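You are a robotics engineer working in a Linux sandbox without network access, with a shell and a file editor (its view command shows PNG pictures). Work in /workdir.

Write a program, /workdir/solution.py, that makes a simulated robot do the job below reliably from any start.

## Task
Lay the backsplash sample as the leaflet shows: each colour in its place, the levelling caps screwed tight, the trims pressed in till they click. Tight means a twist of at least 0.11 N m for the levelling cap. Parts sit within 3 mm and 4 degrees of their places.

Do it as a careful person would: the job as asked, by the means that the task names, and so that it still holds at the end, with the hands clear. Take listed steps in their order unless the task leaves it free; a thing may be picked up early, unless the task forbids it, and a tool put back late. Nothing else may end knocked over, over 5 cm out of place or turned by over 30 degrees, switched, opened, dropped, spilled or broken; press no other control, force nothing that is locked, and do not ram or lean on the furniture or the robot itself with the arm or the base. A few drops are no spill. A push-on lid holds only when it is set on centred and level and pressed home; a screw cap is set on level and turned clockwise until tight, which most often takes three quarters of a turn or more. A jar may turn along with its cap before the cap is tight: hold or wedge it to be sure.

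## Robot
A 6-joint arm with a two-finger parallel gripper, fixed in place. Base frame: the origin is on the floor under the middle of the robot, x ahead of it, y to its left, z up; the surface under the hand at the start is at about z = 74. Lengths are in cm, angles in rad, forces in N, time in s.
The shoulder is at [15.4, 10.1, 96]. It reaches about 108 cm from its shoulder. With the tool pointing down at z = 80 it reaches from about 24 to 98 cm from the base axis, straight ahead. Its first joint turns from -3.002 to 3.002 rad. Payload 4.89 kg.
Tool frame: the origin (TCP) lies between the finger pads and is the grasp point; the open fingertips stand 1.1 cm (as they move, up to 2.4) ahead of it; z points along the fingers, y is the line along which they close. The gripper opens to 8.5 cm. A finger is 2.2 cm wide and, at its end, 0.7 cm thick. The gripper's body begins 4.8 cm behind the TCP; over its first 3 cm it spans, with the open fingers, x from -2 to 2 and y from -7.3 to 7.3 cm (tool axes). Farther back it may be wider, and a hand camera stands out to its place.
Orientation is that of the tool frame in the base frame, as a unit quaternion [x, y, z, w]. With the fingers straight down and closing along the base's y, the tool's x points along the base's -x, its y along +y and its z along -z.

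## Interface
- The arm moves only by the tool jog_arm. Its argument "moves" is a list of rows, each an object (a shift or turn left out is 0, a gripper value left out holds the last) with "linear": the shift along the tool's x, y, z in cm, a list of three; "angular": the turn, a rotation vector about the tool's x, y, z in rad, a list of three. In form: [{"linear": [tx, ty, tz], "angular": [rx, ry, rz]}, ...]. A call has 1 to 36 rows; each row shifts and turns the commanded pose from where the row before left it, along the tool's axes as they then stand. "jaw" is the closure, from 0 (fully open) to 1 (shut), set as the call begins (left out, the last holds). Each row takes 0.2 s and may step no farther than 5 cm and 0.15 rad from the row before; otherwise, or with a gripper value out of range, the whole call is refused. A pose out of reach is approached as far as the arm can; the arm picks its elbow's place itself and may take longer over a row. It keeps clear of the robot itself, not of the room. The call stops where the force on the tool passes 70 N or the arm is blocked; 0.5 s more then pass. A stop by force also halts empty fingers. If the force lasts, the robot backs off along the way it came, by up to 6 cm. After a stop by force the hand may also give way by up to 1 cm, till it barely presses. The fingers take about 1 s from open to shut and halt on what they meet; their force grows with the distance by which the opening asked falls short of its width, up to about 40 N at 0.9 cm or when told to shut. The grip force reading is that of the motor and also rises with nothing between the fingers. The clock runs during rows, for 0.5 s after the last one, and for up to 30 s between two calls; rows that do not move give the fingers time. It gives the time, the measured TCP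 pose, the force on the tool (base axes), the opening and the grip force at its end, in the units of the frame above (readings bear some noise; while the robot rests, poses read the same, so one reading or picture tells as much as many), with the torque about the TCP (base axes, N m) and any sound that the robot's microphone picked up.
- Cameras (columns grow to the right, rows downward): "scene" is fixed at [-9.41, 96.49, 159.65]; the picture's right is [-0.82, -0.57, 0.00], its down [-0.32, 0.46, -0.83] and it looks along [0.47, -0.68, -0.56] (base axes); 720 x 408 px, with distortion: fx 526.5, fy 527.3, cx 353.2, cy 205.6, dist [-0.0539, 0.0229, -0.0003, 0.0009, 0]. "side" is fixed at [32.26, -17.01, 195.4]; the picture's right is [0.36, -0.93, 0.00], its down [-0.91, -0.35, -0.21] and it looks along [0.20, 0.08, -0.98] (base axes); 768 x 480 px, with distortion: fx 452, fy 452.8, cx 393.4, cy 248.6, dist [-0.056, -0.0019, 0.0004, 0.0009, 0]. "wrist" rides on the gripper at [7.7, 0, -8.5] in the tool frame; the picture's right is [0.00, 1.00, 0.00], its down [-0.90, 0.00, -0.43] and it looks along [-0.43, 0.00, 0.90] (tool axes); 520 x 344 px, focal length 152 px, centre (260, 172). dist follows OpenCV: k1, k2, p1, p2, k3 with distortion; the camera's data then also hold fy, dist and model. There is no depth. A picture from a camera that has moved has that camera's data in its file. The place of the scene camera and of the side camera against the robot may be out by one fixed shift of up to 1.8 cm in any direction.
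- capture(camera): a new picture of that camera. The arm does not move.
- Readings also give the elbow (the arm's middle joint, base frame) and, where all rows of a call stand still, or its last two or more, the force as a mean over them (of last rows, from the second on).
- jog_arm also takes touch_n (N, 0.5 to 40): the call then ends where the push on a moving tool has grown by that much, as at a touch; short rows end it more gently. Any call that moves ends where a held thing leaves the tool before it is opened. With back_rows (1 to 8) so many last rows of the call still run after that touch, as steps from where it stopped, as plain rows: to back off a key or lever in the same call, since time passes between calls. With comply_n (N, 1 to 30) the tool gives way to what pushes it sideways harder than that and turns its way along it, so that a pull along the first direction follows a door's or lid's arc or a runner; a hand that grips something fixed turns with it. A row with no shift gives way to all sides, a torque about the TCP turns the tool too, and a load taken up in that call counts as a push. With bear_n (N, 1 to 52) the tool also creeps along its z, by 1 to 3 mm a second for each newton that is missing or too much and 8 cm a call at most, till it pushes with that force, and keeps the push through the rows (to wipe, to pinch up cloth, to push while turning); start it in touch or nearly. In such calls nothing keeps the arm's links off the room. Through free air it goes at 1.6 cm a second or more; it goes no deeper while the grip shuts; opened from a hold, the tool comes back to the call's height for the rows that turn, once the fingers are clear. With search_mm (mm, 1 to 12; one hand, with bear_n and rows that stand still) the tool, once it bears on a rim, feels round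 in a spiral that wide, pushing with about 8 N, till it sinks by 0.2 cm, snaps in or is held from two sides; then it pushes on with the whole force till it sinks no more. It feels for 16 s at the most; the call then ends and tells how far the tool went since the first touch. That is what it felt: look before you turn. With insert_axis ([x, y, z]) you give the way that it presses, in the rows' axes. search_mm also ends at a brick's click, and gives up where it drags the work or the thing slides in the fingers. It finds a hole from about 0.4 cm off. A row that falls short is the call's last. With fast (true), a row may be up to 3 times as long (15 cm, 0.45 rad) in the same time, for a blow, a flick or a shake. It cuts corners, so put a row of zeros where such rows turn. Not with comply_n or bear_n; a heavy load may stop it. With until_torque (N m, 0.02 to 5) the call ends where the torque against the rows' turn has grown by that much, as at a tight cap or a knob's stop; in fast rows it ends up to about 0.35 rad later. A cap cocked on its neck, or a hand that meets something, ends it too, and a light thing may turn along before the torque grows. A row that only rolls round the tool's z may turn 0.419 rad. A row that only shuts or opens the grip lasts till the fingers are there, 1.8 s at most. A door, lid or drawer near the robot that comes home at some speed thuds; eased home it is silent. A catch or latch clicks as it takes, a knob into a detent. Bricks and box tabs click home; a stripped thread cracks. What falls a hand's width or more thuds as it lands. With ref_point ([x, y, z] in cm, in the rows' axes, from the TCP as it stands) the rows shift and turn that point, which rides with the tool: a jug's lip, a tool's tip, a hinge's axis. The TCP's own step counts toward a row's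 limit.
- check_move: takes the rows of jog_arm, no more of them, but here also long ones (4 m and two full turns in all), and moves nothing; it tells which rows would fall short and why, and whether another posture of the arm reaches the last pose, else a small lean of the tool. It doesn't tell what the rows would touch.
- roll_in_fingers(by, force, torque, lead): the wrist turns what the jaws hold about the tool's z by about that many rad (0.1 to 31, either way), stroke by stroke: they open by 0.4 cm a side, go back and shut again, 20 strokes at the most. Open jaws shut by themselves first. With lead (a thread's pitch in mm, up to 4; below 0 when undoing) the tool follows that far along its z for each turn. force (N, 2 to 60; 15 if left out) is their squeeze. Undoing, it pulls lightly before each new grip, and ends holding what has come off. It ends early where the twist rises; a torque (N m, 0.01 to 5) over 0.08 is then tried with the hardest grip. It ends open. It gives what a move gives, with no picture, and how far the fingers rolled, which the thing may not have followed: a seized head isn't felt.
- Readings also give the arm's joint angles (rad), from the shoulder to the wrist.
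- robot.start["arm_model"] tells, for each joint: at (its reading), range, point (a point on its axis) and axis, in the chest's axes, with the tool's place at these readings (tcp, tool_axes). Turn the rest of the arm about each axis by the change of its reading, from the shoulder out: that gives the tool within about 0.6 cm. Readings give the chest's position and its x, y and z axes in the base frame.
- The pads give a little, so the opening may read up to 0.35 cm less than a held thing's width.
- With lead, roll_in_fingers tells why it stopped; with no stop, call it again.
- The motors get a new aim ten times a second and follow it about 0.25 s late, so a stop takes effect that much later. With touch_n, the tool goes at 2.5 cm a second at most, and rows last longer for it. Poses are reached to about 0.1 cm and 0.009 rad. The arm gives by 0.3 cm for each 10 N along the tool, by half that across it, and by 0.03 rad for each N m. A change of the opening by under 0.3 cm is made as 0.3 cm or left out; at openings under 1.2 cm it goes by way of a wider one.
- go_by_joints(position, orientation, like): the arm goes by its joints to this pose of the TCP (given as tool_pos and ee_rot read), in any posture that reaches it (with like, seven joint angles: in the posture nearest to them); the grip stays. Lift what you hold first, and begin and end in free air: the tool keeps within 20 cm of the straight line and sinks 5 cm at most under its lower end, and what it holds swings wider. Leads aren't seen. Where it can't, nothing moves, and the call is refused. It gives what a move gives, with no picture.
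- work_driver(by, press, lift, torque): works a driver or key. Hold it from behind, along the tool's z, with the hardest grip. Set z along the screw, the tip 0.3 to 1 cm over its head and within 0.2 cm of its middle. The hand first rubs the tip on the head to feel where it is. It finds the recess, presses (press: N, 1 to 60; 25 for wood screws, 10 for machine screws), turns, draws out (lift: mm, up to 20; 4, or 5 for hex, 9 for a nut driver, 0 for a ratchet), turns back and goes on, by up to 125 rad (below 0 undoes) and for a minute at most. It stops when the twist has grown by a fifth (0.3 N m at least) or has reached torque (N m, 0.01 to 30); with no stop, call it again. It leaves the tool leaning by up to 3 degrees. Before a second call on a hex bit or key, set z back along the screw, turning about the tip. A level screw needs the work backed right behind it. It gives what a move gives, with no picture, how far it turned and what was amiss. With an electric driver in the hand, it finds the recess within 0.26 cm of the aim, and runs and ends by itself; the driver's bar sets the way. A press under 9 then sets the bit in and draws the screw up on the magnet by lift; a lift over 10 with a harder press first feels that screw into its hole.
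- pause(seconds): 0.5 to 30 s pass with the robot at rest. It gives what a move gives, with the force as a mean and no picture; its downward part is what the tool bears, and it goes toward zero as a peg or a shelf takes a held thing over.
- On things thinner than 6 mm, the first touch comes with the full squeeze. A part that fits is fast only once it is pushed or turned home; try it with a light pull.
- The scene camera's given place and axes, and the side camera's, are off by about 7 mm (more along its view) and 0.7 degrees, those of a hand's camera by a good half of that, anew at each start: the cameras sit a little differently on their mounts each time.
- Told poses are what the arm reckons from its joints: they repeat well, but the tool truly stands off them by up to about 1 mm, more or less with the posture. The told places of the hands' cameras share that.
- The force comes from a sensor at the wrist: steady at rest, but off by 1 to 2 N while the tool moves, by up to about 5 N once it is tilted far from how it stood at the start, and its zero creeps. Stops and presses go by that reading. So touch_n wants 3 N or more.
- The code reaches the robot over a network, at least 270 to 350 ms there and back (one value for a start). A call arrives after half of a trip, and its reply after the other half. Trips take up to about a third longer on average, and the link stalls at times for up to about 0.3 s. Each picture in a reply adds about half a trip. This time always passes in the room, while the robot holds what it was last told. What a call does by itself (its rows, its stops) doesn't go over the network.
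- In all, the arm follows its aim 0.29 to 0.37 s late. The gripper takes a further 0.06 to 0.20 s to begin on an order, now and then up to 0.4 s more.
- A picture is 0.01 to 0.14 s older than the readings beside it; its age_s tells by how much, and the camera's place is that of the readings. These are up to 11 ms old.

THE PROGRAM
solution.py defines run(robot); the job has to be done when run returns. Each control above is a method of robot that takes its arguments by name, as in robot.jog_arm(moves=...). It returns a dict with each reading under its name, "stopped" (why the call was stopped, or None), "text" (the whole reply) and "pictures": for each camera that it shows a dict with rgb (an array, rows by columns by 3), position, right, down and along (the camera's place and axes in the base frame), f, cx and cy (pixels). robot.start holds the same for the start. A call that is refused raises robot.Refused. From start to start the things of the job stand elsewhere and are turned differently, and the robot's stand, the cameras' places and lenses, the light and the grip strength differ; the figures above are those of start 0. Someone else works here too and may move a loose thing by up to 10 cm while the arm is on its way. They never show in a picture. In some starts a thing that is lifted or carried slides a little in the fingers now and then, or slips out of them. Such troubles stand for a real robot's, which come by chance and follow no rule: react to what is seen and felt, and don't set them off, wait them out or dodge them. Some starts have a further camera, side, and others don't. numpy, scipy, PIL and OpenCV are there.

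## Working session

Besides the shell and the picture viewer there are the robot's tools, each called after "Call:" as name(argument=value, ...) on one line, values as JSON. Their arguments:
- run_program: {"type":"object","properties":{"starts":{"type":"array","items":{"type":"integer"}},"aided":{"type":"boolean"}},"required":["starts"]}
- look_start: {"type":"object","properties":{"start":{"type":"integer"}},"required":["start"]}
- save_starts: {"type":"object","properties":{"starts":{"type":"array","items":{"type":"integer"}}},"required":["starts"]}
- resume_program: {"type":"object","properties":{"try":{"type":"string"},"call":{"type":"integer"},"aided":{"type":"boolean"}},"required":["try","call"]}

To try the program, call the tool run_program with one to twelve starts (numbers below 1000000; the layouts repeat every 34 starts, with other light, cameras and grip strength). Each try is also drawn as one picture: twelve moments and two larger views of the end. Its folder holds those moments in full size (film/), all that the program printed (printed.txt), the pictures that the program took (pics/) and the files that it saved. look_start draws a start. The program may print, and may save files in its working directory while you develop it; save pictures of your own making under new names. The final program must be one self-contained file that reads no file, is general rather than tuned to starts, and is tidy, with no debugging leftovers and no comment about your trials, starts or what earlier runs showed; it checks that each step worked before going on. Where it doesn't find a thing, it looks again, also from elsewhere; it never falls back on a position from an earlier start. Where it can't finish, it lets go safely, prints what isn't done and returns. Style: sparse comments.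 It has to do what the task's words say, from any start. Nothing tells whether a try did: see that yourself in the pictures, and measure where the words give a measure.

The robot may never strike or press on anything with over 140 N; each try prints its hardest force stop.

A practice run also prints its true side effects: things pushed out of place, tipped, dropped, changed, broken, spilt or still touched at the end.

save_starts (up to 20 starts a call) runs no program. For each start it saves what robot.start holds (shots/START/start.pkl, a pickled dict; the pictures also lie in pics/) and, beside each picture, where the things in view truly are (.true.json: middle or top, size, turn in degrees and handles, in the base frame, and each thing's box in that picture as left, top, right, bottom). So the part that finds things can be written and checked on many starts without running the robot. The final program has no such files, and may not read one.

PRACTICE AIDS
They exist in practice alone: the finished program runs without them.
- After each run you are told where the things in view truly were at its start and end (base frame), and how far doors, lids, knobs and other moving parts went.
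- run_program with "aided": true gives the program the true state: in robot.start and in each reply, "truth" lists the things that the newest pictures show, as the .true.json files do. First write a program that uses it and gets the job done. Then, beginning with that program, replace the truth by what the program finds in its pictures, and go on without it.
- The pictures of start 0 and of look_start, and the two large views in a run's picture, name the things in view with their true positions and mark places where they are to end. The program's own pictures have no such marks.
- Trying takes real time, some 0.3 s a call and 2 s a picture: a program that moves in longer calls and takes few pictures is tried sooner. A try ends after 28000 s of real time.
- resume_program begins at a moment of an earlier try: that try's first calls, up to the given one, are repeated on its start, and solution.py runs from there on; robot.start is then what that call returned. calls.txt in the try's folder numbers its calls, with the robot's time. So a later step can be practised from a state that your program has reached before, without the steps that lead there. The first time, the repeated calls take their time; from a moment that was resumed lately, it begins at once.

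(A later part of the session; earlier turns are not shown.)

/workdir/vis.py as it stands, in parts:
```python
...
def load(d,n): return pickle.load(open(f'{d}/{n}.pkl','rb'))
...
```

View /workdir/v/s.png

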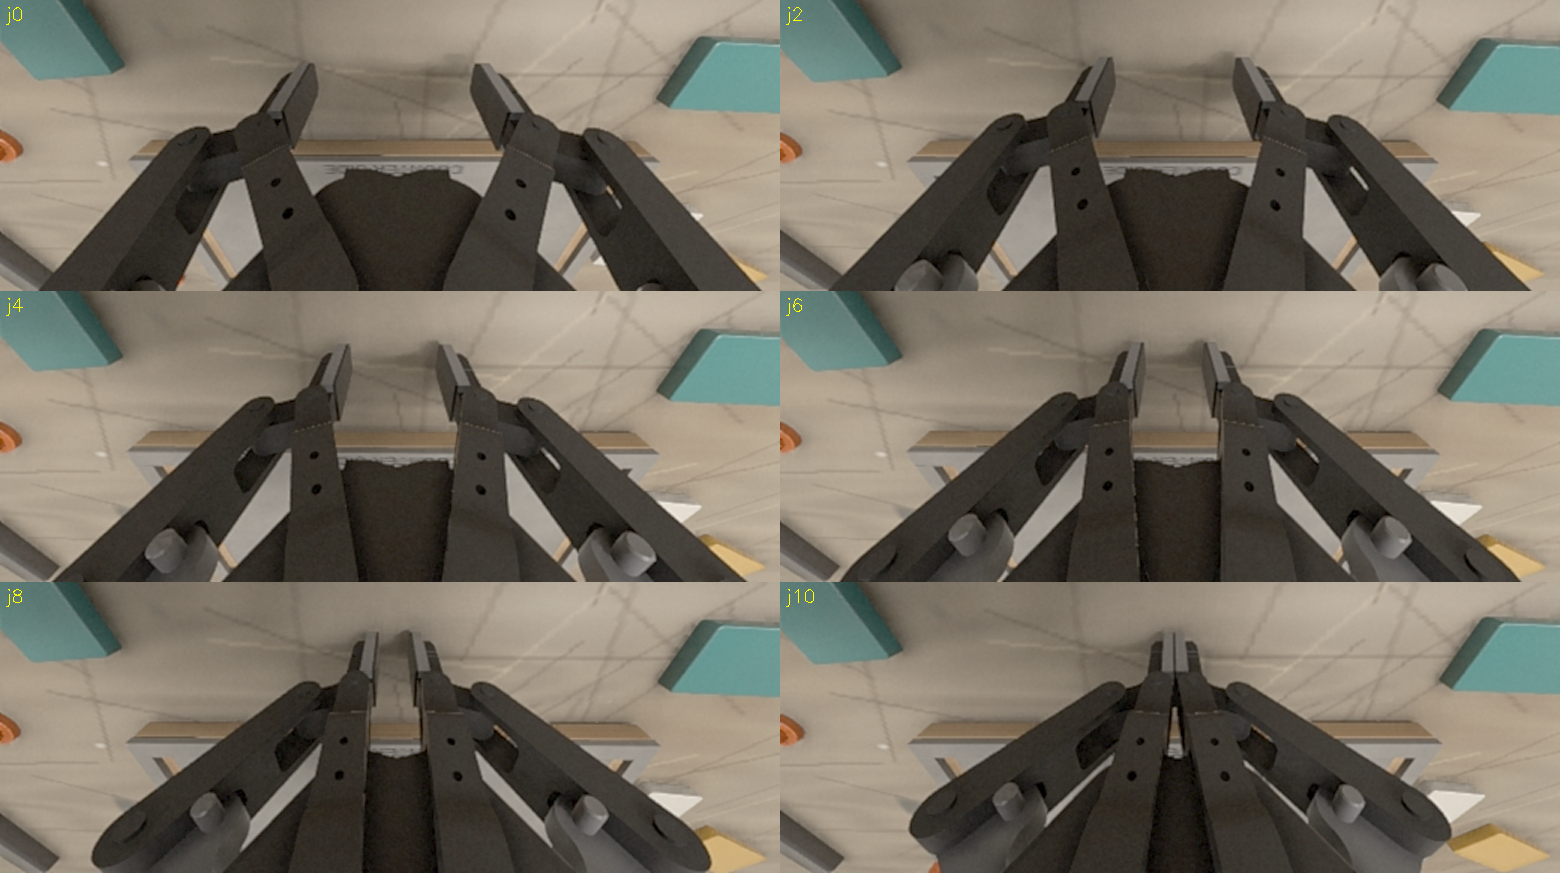

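```bash
mkdir -p /workdir/src; cd /workdir; cat > src/a_head.py <<'E'
"""Lays the backsplash sample: tiles row by row, then the levelling caps, then the trims.

Lengths are in cm. The board frame has u to the right and v to the back, as seen
from the counter side, and its origin in the middle of the tile field.
"""
from dataclasses import dataclass

import cv2
import numpy as np
from scipy.ndimage import gaussian_filter1d
from scipy.optimize import least_squares
from scipy.spatial.transform import Rotation

# The leaflet's rows in the order of its steps, each from left to right.
ROWS = ((0, ("white", "amber", "teal")),
        (1, ("teal", "white", "amber")),
        (-1, ("amber", "teal", "white")))
COLOURS = ("white", "amber", "teal")

TABLE_Z = 74.0
BOARD_H, POST_H = 2.0, 2.7
FACE_U, FACE_V, GROOVE, RIM, FRONT_V = 15.57, 8.07, 1.49, 1.21, -9.48
EDGE_U, BACK_V = FACE_U + GROOVE + RIM, FACE_V + GROOVE + RIM
PITCH_U, PITCH_V = 10.5, 5.5
TILE = np.array([10.0, 5.0, 1.0])
TRIM_W, TRIM_H, LONG, SHORT = 1.4, 2.5, 34.0, 16.0
CAP_H, CAP_R, FLANGE_R, FLANGE_H = 2.7, 1.4, 1.8, 0.35

MAX_OPENING = 8.52
UP = np.array([0.0, 0.0, 1.0])


class Failed(Exception):
    """A step did not work out."""


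def rot(vector):
    return Rotation.from_rotvec(vector).as_matrix()


def rotvec(matrix):
    return Rotation.from_matrix(matrix).as_rotvec()


def heading(angle):
    return np.array([np.cos(angle), np.sin(angle), 0.0])


def bearing(vector):
    return float(np.arctan2(vector[1], vector[0]))


def wrap(angle, period=2 * np.pi):
    return (angle + period / 2) % period - period / 2


def flat(vector):
    return float(np.hypot(vector[0], vector[1]))


def at_height(point, z):
    return np.array([point[0], point[1], z], float)


def upright(yaw):
    """Fingers down, with the hand camera looking towards yaw."""
    return rot(UP * yaw) @ np.diag([-1.0, 1.0, -1.0])


def leaning(yaw, lean, towards):
    """As upright, with the fingers swung out by lean in the direction towards."""
    return rot(lean * heading(towards - np.pi / 2)) @ upright(yaw)


def tip_ahead(opening):
    """How far the fingertips stand ahead of the TCP."""
    return float(np.interp(opening, [0, 1.7, 3.45, 5.05, 6.85, 8.52], [2.39, 2.41, 2.30, 2.11, 1.70, 1.10]))


@dataclass
class Pose:
    p: np.ndarray
    R: np.ndarray

    def __call__(self, points):
        return np.asarray(points, float) @ self.R.T + self.p

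    def __matmul__(self, other):
        return Pose(self(other.p), self.R @ other.R)

    def local(self, points):
        return (np.asarray(points, float) - self.p) @ self.R

    def inverse(self):
        return Pose(-self.R.T @ self.p, self.R.T)

    def nudged(self, step):
        """Shifted and turned in its own axes."""
        return Pose(self(step[:3]), self.R @ rot(step[3:6]))

    @property
    def yaw(self):
        return bearing(self.R[:, 0])


def level_pose(point, yaw):
    return Pose(np.array(point, float), rot(UP * yaw))

E
cat > src/b_view.py <<'E'

# ---------------------------------------------------------------- pictures

def camera_pose(picture):
    axes = np.array([picture["right"], picture["down"], picture["along"]], float).T
    return Pose(np.array(picture["position"], float), Rotation.from_matrix(axes).as_matrix())


def box_corners(low, high):
    return np.array([[x, y, z] for x in (low[0], high[0]) for y in (low[1], high[1]) for z in (low[2], high[2])])


class HandCamera:
    """The hand camera's mount and white balance, as told and as calibrated."""

    def __init__(self, start):
        chest = np.array(start["chest axes"], float).T
        axes = chest @ np.array(start["arm_model"]["tool_axes"], float).T
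        tool = Pose(np.array(start["tool_pos"], float), Rotation.from_matrix(axes).as_matrix())
        self.told_mount = tool.inverse() @ camera_pose(start["pictures"]["wrist"])
        self.correction = np.zeros(6)
        self.gains = np.ones(3, np.float32)


class View:
    def __init__(self, camera, picture, opening):
        self.camera, self.opening = camera, opening
        self.raw = np.asarray(picture["rgb"])
        self.told = camera_pose(picture)
        self.tool = self.told @ camera.told_mount.inverse()
        self.f, self.centre = picture["f"], np.array([picture["cx"], picture["cy"]], float)
        self.refresh()

    def refresh(self):
        self.eye = self.told.nudged(self.camera.correction)
        self.clear = self.beside_gripper()
        rgb = self.raw.astype(np.float32) * self.camera.gains
        self.rgb = rgb / np.float32(np.median(rgb[:len(rgb) * 3 // 5].mean(2)) + 1)

    def project(self, points, eye=None):
        q = (eye or self.eye).local(points)
        return self.f * q[..., :2] / np.maximum(q[..., 2:], 0.5) + self.centre

    def on_plane(self, pixels, z):
        pixels = np.asarray(pixels, float)
        rays = np.concatenate([(pixels - self.centre) / self.f, np.ones_like(pixels[..., :1])], -1) @ self.eye.R.T
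        return self.eye.p + rays * ((z - self.eye.p[2]) / np.minimum(rays[..., 2:], -0.02))

    def beside_gripper(self):
        half, tip = self.opening / 2, tip_ahead(self.opening)
        parts = [box_corners((-3.8, -3.8, -9), (3.8, 3.8, -6.4)), box_corners((-3.1, -1.6, -9), (3.1, 1.6, -4.7))]
        for side in (np.array([1, 1, 1]), np.array([1, -1, 1])):
            parts.append(side * box_corners((-1.1, half, tip - 4), (1.1, half + 1.2, tip)))
            joint = box_corners((-1.9, half, tip - 5.5), (1.9, half + 3.2, tip - 4.2))
            parts.append(side * np.vstack([joint, box_corners((-1.9, 0.5, -9.5), (1.9, 7, -8))]))
        covered = np.zeros(self.raw.shape[:2], np.uint8)
        for part in parts:
            outline = np.clip(self.project(self.tool(part)), -3000, 3000).round().astype(np.int32)
            cv2.fillConvexPoly(covered, cv2.convexHull(outline), 1)
        margin = 5 if self.camera.correction.any() else 21
        return 1 - cv2.dilate(covered, np.ones((margin, margin), np.uint8))

    def sample(self, pixels, image=None):
        pixels = np.asarray(pixels, np.float32)
        return cv2.remap(self.rgb if image is None else image, pixels[..., 0], pixels[..., 1],
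                         cv2.INTER_CUBIC, borderMode=cv2.BORDER_REPLICATE)

    def shows(self, pixels):
        pixels = np.asarray(pixels, np.float32)
        grid = pixels.reshape(len(pixels), -1, 2)
        return cv2.remap(self.clear, grid[..., 0], grid[..., 1], cv2.INTER_NEAREST).reshape(pixels.shape[:-1]) > 0

    def plan(self, frame, half_u, half_v, step):
        """The picture laid out on the u-v plane of a frame, and where that is valid."""
        u, v = np.meshgrid(np.arange(-half_u, half_u + step / 2, step), np.arange(-half_v, half_v + step / 2, step))
        points = frame(np.dstack([u, v, 0 * u]))
        pixels = self.project(points)
        return self.sample(pixels), self.shows(pixels) & (self.eye.local(points)[..., 2] > 1)


def outline_points(segments, spacing):
    """Points along 3-D segments, with the direction of each."""
    points, directions = [], []
    for a, b in np.asarray(segments, float):
        length = np.linalg.norm(b - a)
        count = max(2, int(length / spacing))
        points.append(a + np.outer((np.arange(count) + 0.5) / count, b - a))
        directions.append(np.tile((b - a) / length, (count, 1)))
    return np.vstack(points), np.vstack(directions)


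def find_edges(view, points, directions, image, reach, least):
    """Where image falls most steeply across each model edge, going from its left to its right.

    Returns the mask of edges found, their pixels and their normals.
    """
    pixels = view.project(points)
    along = view.project(points + 0.05 * directions) - pixels
    along /= np.linalg.norm(along, axis=1, keepdims=True) + 1e-9
    normal = np.c_[-along[:, 1], along[:, 0]]
    steps = np.arange(-reach - 1.5, reach + 1.51, 0.25)
    line = pixels[:, None] + steps[None, :, None] * normal[:, None]
    profile = np.mean([view.sample(line + k * along[:, None], image) for k in (-1.2, 0, 1.2)], axis=0)
    fall = -4 * gaussian_filter1d(profile, 2.0, axis=1, order=1, mode="nearest")
    peak = (fall[:, 1:-1] >= fall[:, :-2]) & (fall[:, 1:-1] > fall[:, 2:]) & (np.abs(steps[1:-1]) <= reach)
    score = peak * fall[:, 1:-1] * np.exp(-0.5 * (steps[1:-1] / reach) ** 2)
    best, rows = score.argmax(1) + 1, np.arange(len(points))
    before, top, after = fall[rows, best - 1], fall[rows, best], fall[rows, best + 1]
    offset = steps[best] + 0.125 * (before - after) / np.minimum(before - 2 * top + after, -1e-9)
    found = pixels + offset[:, None] * normal
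    good = peak[rows, best - 1] & (top > least) & view.shows(found - 2 * normal) & view.shows(found + 2 * normal)
    return good, found, normal


def solve(residuals, start, spread, centre=None):
    """Robust least squares with a Gaussian prior of the given spread."""
    centre = np.zeros(len(start)) if centre is None else centre

    def cost(x):
        r = residuals(x) / 0.35
        return np.r_[0.35 * r * np.sqrt(np.log1p(r * r + 1e-12) / (r * r + 1e-12)), (x - centre) / spread]
    return least_squares(cost, start, x_scale=spread, max_nfev=25).x


# ---------------------------------------------------------------- the board

def board_outline(inner=True):
    """The top edges of the board, each with the grey surface on its left."""
    a, b, c, d = FACE_U, FACE_V, FACE_U + GROOVE, FACE_V + GROOVE
    edges = [((c, d), (c, -b)), ((-c, d), (c, d)), ((-c, -b), (-c, d)),
             ((EDGE_U, FRONT_V), (EDGE_U, BACK_V)), ((EDGE_U, BACK_V), (-EDGE_U, BACK_V)),
             ((-EDGE_U, BACK_V), (-EDGE_U, FRONT_V)), ((-EDGE_U, FRONT_V), (EDGE_U, FRONT_V))]
    if inner:
        edges += [((a, -b), (a, b)), ((a, b), (-a, b)), ((-a, b), (-a, -b))]
    return outline_points([[(*p, 0), (*q, 0)] for p, q in edges], 0.8)


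def greyness(view):
    """High on the board's grey, low on both the groove's wood and its dark walls."""
    return view.rgb.mean(2) - 1.1 * (view.rgb[..., 0] - view.rgb[..., 2])


def spot_board(view, z, near=None):
    """Matches a drawing of the board against the picture. Returns (score, pose)."""
    step = 0.5
    u, v = np.meshgrid(np.arange(-20, 20.1, step), np.arange(-12.5, 12.6, step))
    drawing = np.full(u.shape, 0.4, np.float32)
    drawing[(abs(u) < EDGE_U) & (v > FRONT_V) & (v < BACK_V)] = 0
    drawing[(abs(u) < FACE_U + GROOVE) & (v > -FACE_V) & (v < FACE_V + GROOVE)] = 0.9
    drawing[(abs(u) < FACE_U) & (v < FACE_V) & (v > FRONT_V)] = 0
    drawing = cv2.GaussianBlur(drawing, (0, 0), 0.8)
    if near is None:
        middle, half, yaws = view.on_plane(view.centre, z), 70, np.radians(np.arange(0, 360, 4))
    else:
        middle, half, yaws = near.p, 26, near.yaw + np.radians(np.arange(-5, 5.1, 0.5))
    best = (-1.0, None)
    for yaw in yaws:
        frame = level_pose(middle, yaw)
        rgb, valid = view.plan(frame, half, half, step)
        if valid.sum() < drawing.size / 2:
            continue
        warmth = np.log(np.maximum(rgb[..., 0], 0.1) / np.maximum(rgb[..., 2], 0.1))
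        usual = np.median(warmth[valid])
        warmth = np.where(valid, np.clip(warmth, usual - 0.35, usual + 0.45), usual).astype(np.float32)
        warmth += np.float32(0.01) * (np.indices(warmth.shape).sum(0) % 2).astype(np.float32)
        _, score, _, corner = cv2.minMaxLoc(cv2.matchTemplate(warmth, drawing, cv2.TM_CCOEFF_NORMED))
        if score > best[0]:
            best = (score, level_pose(frame([corner[0] * step - half + 20, corner[1] * step - half + 12.5, 0]), yaw))
    return best


def balance_white(view, board):
    rgb, valid = view.plan(board, 14, 7, 0.5)
    grey = np.median(rgb[valid], axis=0)
    view.camera.gains *= (grey.mean() / grey).astype(np.float32)


def calibrate(views, board, height_spread):
    """Fits the board's pose and the camera's mount together. Returns (board, share of edges that agree)."""
    camera = views[0].camera
    points, directions = board_outline()
    centre = np.r_[board.p, board.yaw, np.zeros(6)]
    x = np.r_[board.p, board.yaw, camera.correction]
    spread = np.array([2, 2, height_spread, 0.1, 0.6, 0.6, 0.8, 0.01, 0.01, 0.01])
    images = [greyness(view) for view in views]
    agree = 0.0
    for tolerance in (1.1, 0.7, 0.4, 0.25, 0.2):
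        board = level_pose(x[:3], x[3])
        matches, in_view = [], 0
        for view, image in zip(views, images):
            view.eye = view.told.nudged(x[4:])
            reach = max(1.5, tolerance * view.f / np.linalg.norm(view.eye.p - board.p))
            matches.append(find_edges(view, board(points), directions @ board.R.T, image, reach, 0.03))
            in_view += view.shows(view.project(board(points))).sum()

        def residuals(y):
            world = level_pose(y[:3], y[3])(points)
            return np.concatenate([((view.project(world[good], view.told.nudged(y[4:])) - found[good])
                                    * normal[good]).sum(1) for view, (good, found, normal) in zip(views, matches)])
        x = solve(residuals, x, spread, centre)
        agree = (np.abs(residuals(x)) < 0.6).sum() / max(in_view, 1)
    camera.correction = x[4:]
    for view in views:
        view.refresh()
    return level_pose(x[:3], x[3]), agree

E
cat > build.sh <<'E'
#!/bin/bash
cd /workdir; cat src/[a-y]_*.py > lib.py; cat lib.py "$@" > solution.py
E
chmod +x build.sh; ./build.sh; cat > t1.py <<'E'
from lib import *
import pickle,time
def L(d,n): return pickle.load(open(f'{d}/{n}.pkl','rb'))
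def start(s): return pickle.load(open(f'shots/{s}/start.pkl','rb'))
if __name__=='__main__':
    ims=[]
    for s in [2, 3, 4, 11, 14, 15, 16, 21, 23, 25, 28, 30]:
        cam=HandCamera(start(s)); o=[]
        for n in ('s0','s1'):
            v=View(cam,L(f'runs/006_start{s}',n),8.52); t=time.time(); sc,b=spot_board(v,76.); o.append('%.2f %s %.0f'%(sc,b.p[:2].round(1),np.degrees(b.yaw)))
            if n=='s0':
                im=v.raw.copy()
                for p in v.project(b(board_outline()[0][::3])): cv2.circle(im,tuple(np.clip(p,-999,999).round().astype(int).tolist()),0,(255,0,0),-1)
                e=cv2.morphologyEx(v.clear,cv2.MORPH_GRADIENT,np.ones((2,2)));im[e>0]=(0,255,0); ims.append(im[:280])
        print(s,o,round(time.time()-t,1),cam.told_mount.p.round(2))
    cv2.imwrite('v/s.png',np.vstack([np.hstack(ims[i:i+3]) for i in range(0,12,3)])[:,:,::-1])
    cam=HandCamera(start(1)); V=[View(cam,L('runs/004_start1','b%d'%i),8.52) for i in range(17)]
    sc,b=spot_board(V[0],76.); print(sc,b.p,b.yaw); sc,b=spot_board(V[0],76.,b); print(sc,b.p,b.yaw); balance_white(V[0],b); print(cam.gains)
    for v in V: v.refresh()
    for sub in ([0],[0,4,12],[0,4,12,5,13,2],[0,4,12,5,13,2,6,14],range(17)):
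        t=time.time(); b,a=calibrate([V[i] for i in sub],level_pose(at_height(b.p,76),b.yaw),0.5); print(b.p.round(3),round(b.yaw,4),cam.correction.round(4),round(a,2),round(time.time()-t,1))
E
python3 t1.py
```

```text
2 ['0.87 [43.6 43.7] -44', '0.48 [ 17.5 -46.8] 56'] 0.9 [ 7.67 -0.03 -8.36]
3 ['0.86 [43.4 43.3] -44', '0.46 [ 73.4 -58.1] 136'] 0.9 [ 7.72 -0.   -8.4 ]
4 ['0.84 [72.3 19.7] -88', '0.47 [ 15.7 -48.2] 56'] 0.9 [ 7.67  0.03 -8.35]
11 ['0.90 [62.4 30.2] -92', '0.49 [ 83.3 -48.8] -124'] 1.0 [ 7.68 -0.02 -8.37]
14 ['0.76 [ 58.4 -37.5] -136', '0.91 [ 58.4 -37.6] -136'] 0.9 [ 7.69  0.02 -8.41]
15 ['0.87 [62.  10.4] -92', '0.83 [62.6 10.3] -92'] 0.9 [ 7.68 -0.01 -8.39]
16 ['0.88 [44.1 44. ] -44', '0.43 [ 42.2 -22.2] -44'] 0.9 [ 7.69  0.03 -8.43]
21 ['0.91 [62.7  9.3] -88', '0.76 [61.7  9.1] -88'] 0.9 [ 7.66 -0.01 -8.41]
23 ['0.91 [72.1 15.2] -92', '0.47 [65.3  8.2] 180'] 0.9 [ 7.7  -0.   -8.41]
25 ['0.79 [45.3 42.4] -44', '0.48 [ 70.2 -55.5] 136'] 0.9 [ 7.67  0.01 -8.4 ]
28 ['0.86 [62.3 20.2] -92', '0.55 [55.  12.9] 180'] 0.9 [ 7.68 -0.02 -8.39]
30 ['0.86 [62.6  9.6] -92', '0.74 [61.9  8.8] -92'] 0.9 [ 7.68 -0.   -8.4 ]
0.7226018309593201 [61.64522359 10.19540941 76.        ] -1.605702911834783
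0.7676568031311035 [61.64522359 10.19540941 76.        ] -1.5707963267948963
[0.9318968  0.99084175 1.0897083 ]
[62.184 10.19  75.752] -1.5696 [-2.000e-04  1.097e-01 -6.105e-01  6.000e-04  1.000e-04  1.000e-04] 0.88 0.1
[62.56   9.915 75.726] -1.5718 [-0.1689  0.3814 -0.4274 -0.0011 -0.0029  0.0007] 0.86 0.1
[62.558  9.916 76.001] -1.5699 [-0.2009  0.5139 -0.6922 -0.0008 -0.0014 -0.0007] 0.85 0.2
[62.555  9.902 75.953] -1.5697 [-1.838e-01  5.191e-01 -6.380e-01  3.000e-04 -2.000e-03 -1.000e-03] 0.84 0.3
[62.559  9.914 75.924] -1.5694 [-0.1699  0.4818 -0.6235 -0.0007 -0.0024 -0.0016] 0.83 0.5
```

View /workdir/v/s.png

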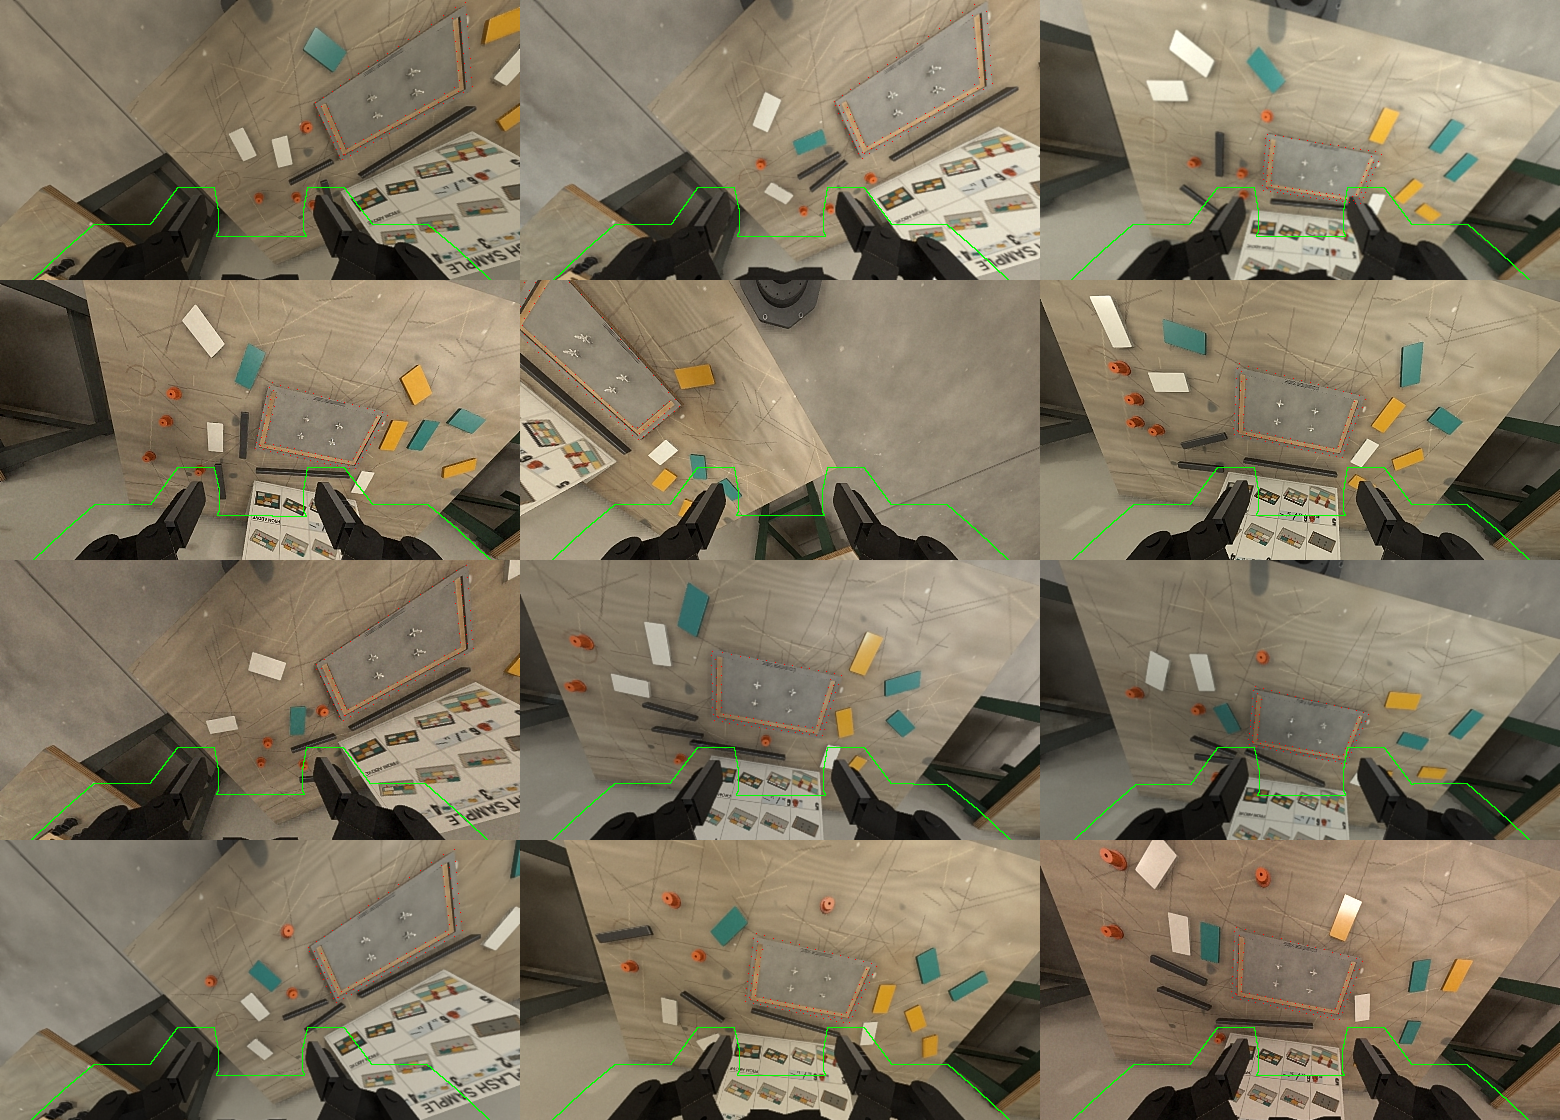

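```bash
cd /workdir && ls && cat build.sh && cat src/a_head.py
```

```text
build.sh
e1.py
e2.py
e3.py
e4.py
geo1.py
lf.py
lib.py
pics
runs
shots
show.py
solution.py
src
start0
t1.py
truthlib.py
v
vis.py
xlib.py
#!/bin/bash
cd /workdir; cat src/[a-y]_*.py > lib.py; cat lib.py "$@" > solution.py
"""Lays the backsplash sample: tiles row by row, then the levelling caps, then the trims.

Lengths are in cm. The board frame has u to the right and v to the back, as seen
from the counter side, and its origin in the middle of the tile field.
"""
from dataclasses import dataclass

import cv2
import numpy as np
from scipy.ndimage import gaussian_filter1d
from scipy.optimize import least_squares
from scipy.spatial.transform import Rotation

# The leaflet's rows in the order of its steps, each from left to right.
ROWS = ((0, ("white", "amber", "teal")),
        (1, ("teal", "white", "amber")),
        (-1, ("amber", "teal", "white")))
COLOURS = ("white", "amber", "teal")

TABLE_Z = 74.0
BOARD_H, POST_H = 2.0, 2.7
FACE_U, FACE_V, GROOVE, RIM, FRONT_V = 15.57, 8.07, 1.49, 1.21, -9.48
EDGE_U, BACK_V = FACE_U + GROOVE + RIM, FACE_V + GROOVE + RIM
PITCH_U, PITCH_V = 10.5, 5.5
TILE = np.array([10.0, 5.0, 1.0])
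TRIM_W, TRIM_H, LONG, SHORT = 1.4, 2.5, 34.0, 16.0
CAP_H, CAP_R, FLANGE_R, FLANGE_H = 2.7, 1.4, 1.8, 0.35

MAX_OPENING = 8.52
UP = np.array([0.0, 0.0, 1.0])


class Failed(Exception):
    """A step did not work out."""


def rot(vector):
    return Rotation.from_rotvec(vector).as_matrix()


def rotvec(matrix):
    return Rotation.from_matrix(matrix).as_rotvec()


def heading(angle):
    return np.array([np.cos(angle), np.sin(angle), 0.0])


def bearing(vector):
    return float(np.arctan2(vector[1], vector[0]))


def wrap(angle, period=2 * np.pi):
    return (angle + period / 2) % period - period / 2


def flat(vector):
    return float(np.hypot(vector[0], vector[1]))


def at_height(point, z):
    return np.array([point[0], point[1], z], float)


def upright(yaw):
    """Fingers down, with the hand camera looking towards yaw."""
    return rot(UP * yaw) @ np.diag([-1.0, 1.0, -1.0])


def leaning(yaw, lean, towards):
    """As upright, with the fingers swung out by lean in the direction towards."""
    return rot(lean * heading(towards - np.pi / 2)) @ upright(yaw)


def tip_ahead(opening):
    """How far the fingertips stand ahead of the TCP."""
    return float(np.interp(opening, [0, 1.7, 3.45, 5.05, 6.85, 8.52], [2.39, 2.41, 2.30, 2.11, 1.70, 1.10]))


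@dataclass
class Pose:
    p: np.ndarray
    R: np.ndarray

    def __call__(self, points):
        return np.asarray(points, float) @ self.R.T + self.p

    def __matmul__(self, other):
        return Pose(self(other.p), self.R @ other.R)

    def local(self, points):
        return (np.asarray(points, float) - self.p) @ self.R

    def inverse(self):
        return Pose(-self.R.T @ self.p, self.R.T)

    def nudged(self, step):
        """Shifted and turned in its own axes."""
        return Pose(self(step[:3]), self.R @ rot(step[3:6]))

    @property
    def yaw(self):
        return bearing(self.R[:, 0])


def level_pose(point, yaw):
    return Pose(np.array(point, float), rot(UP * yaw))
```

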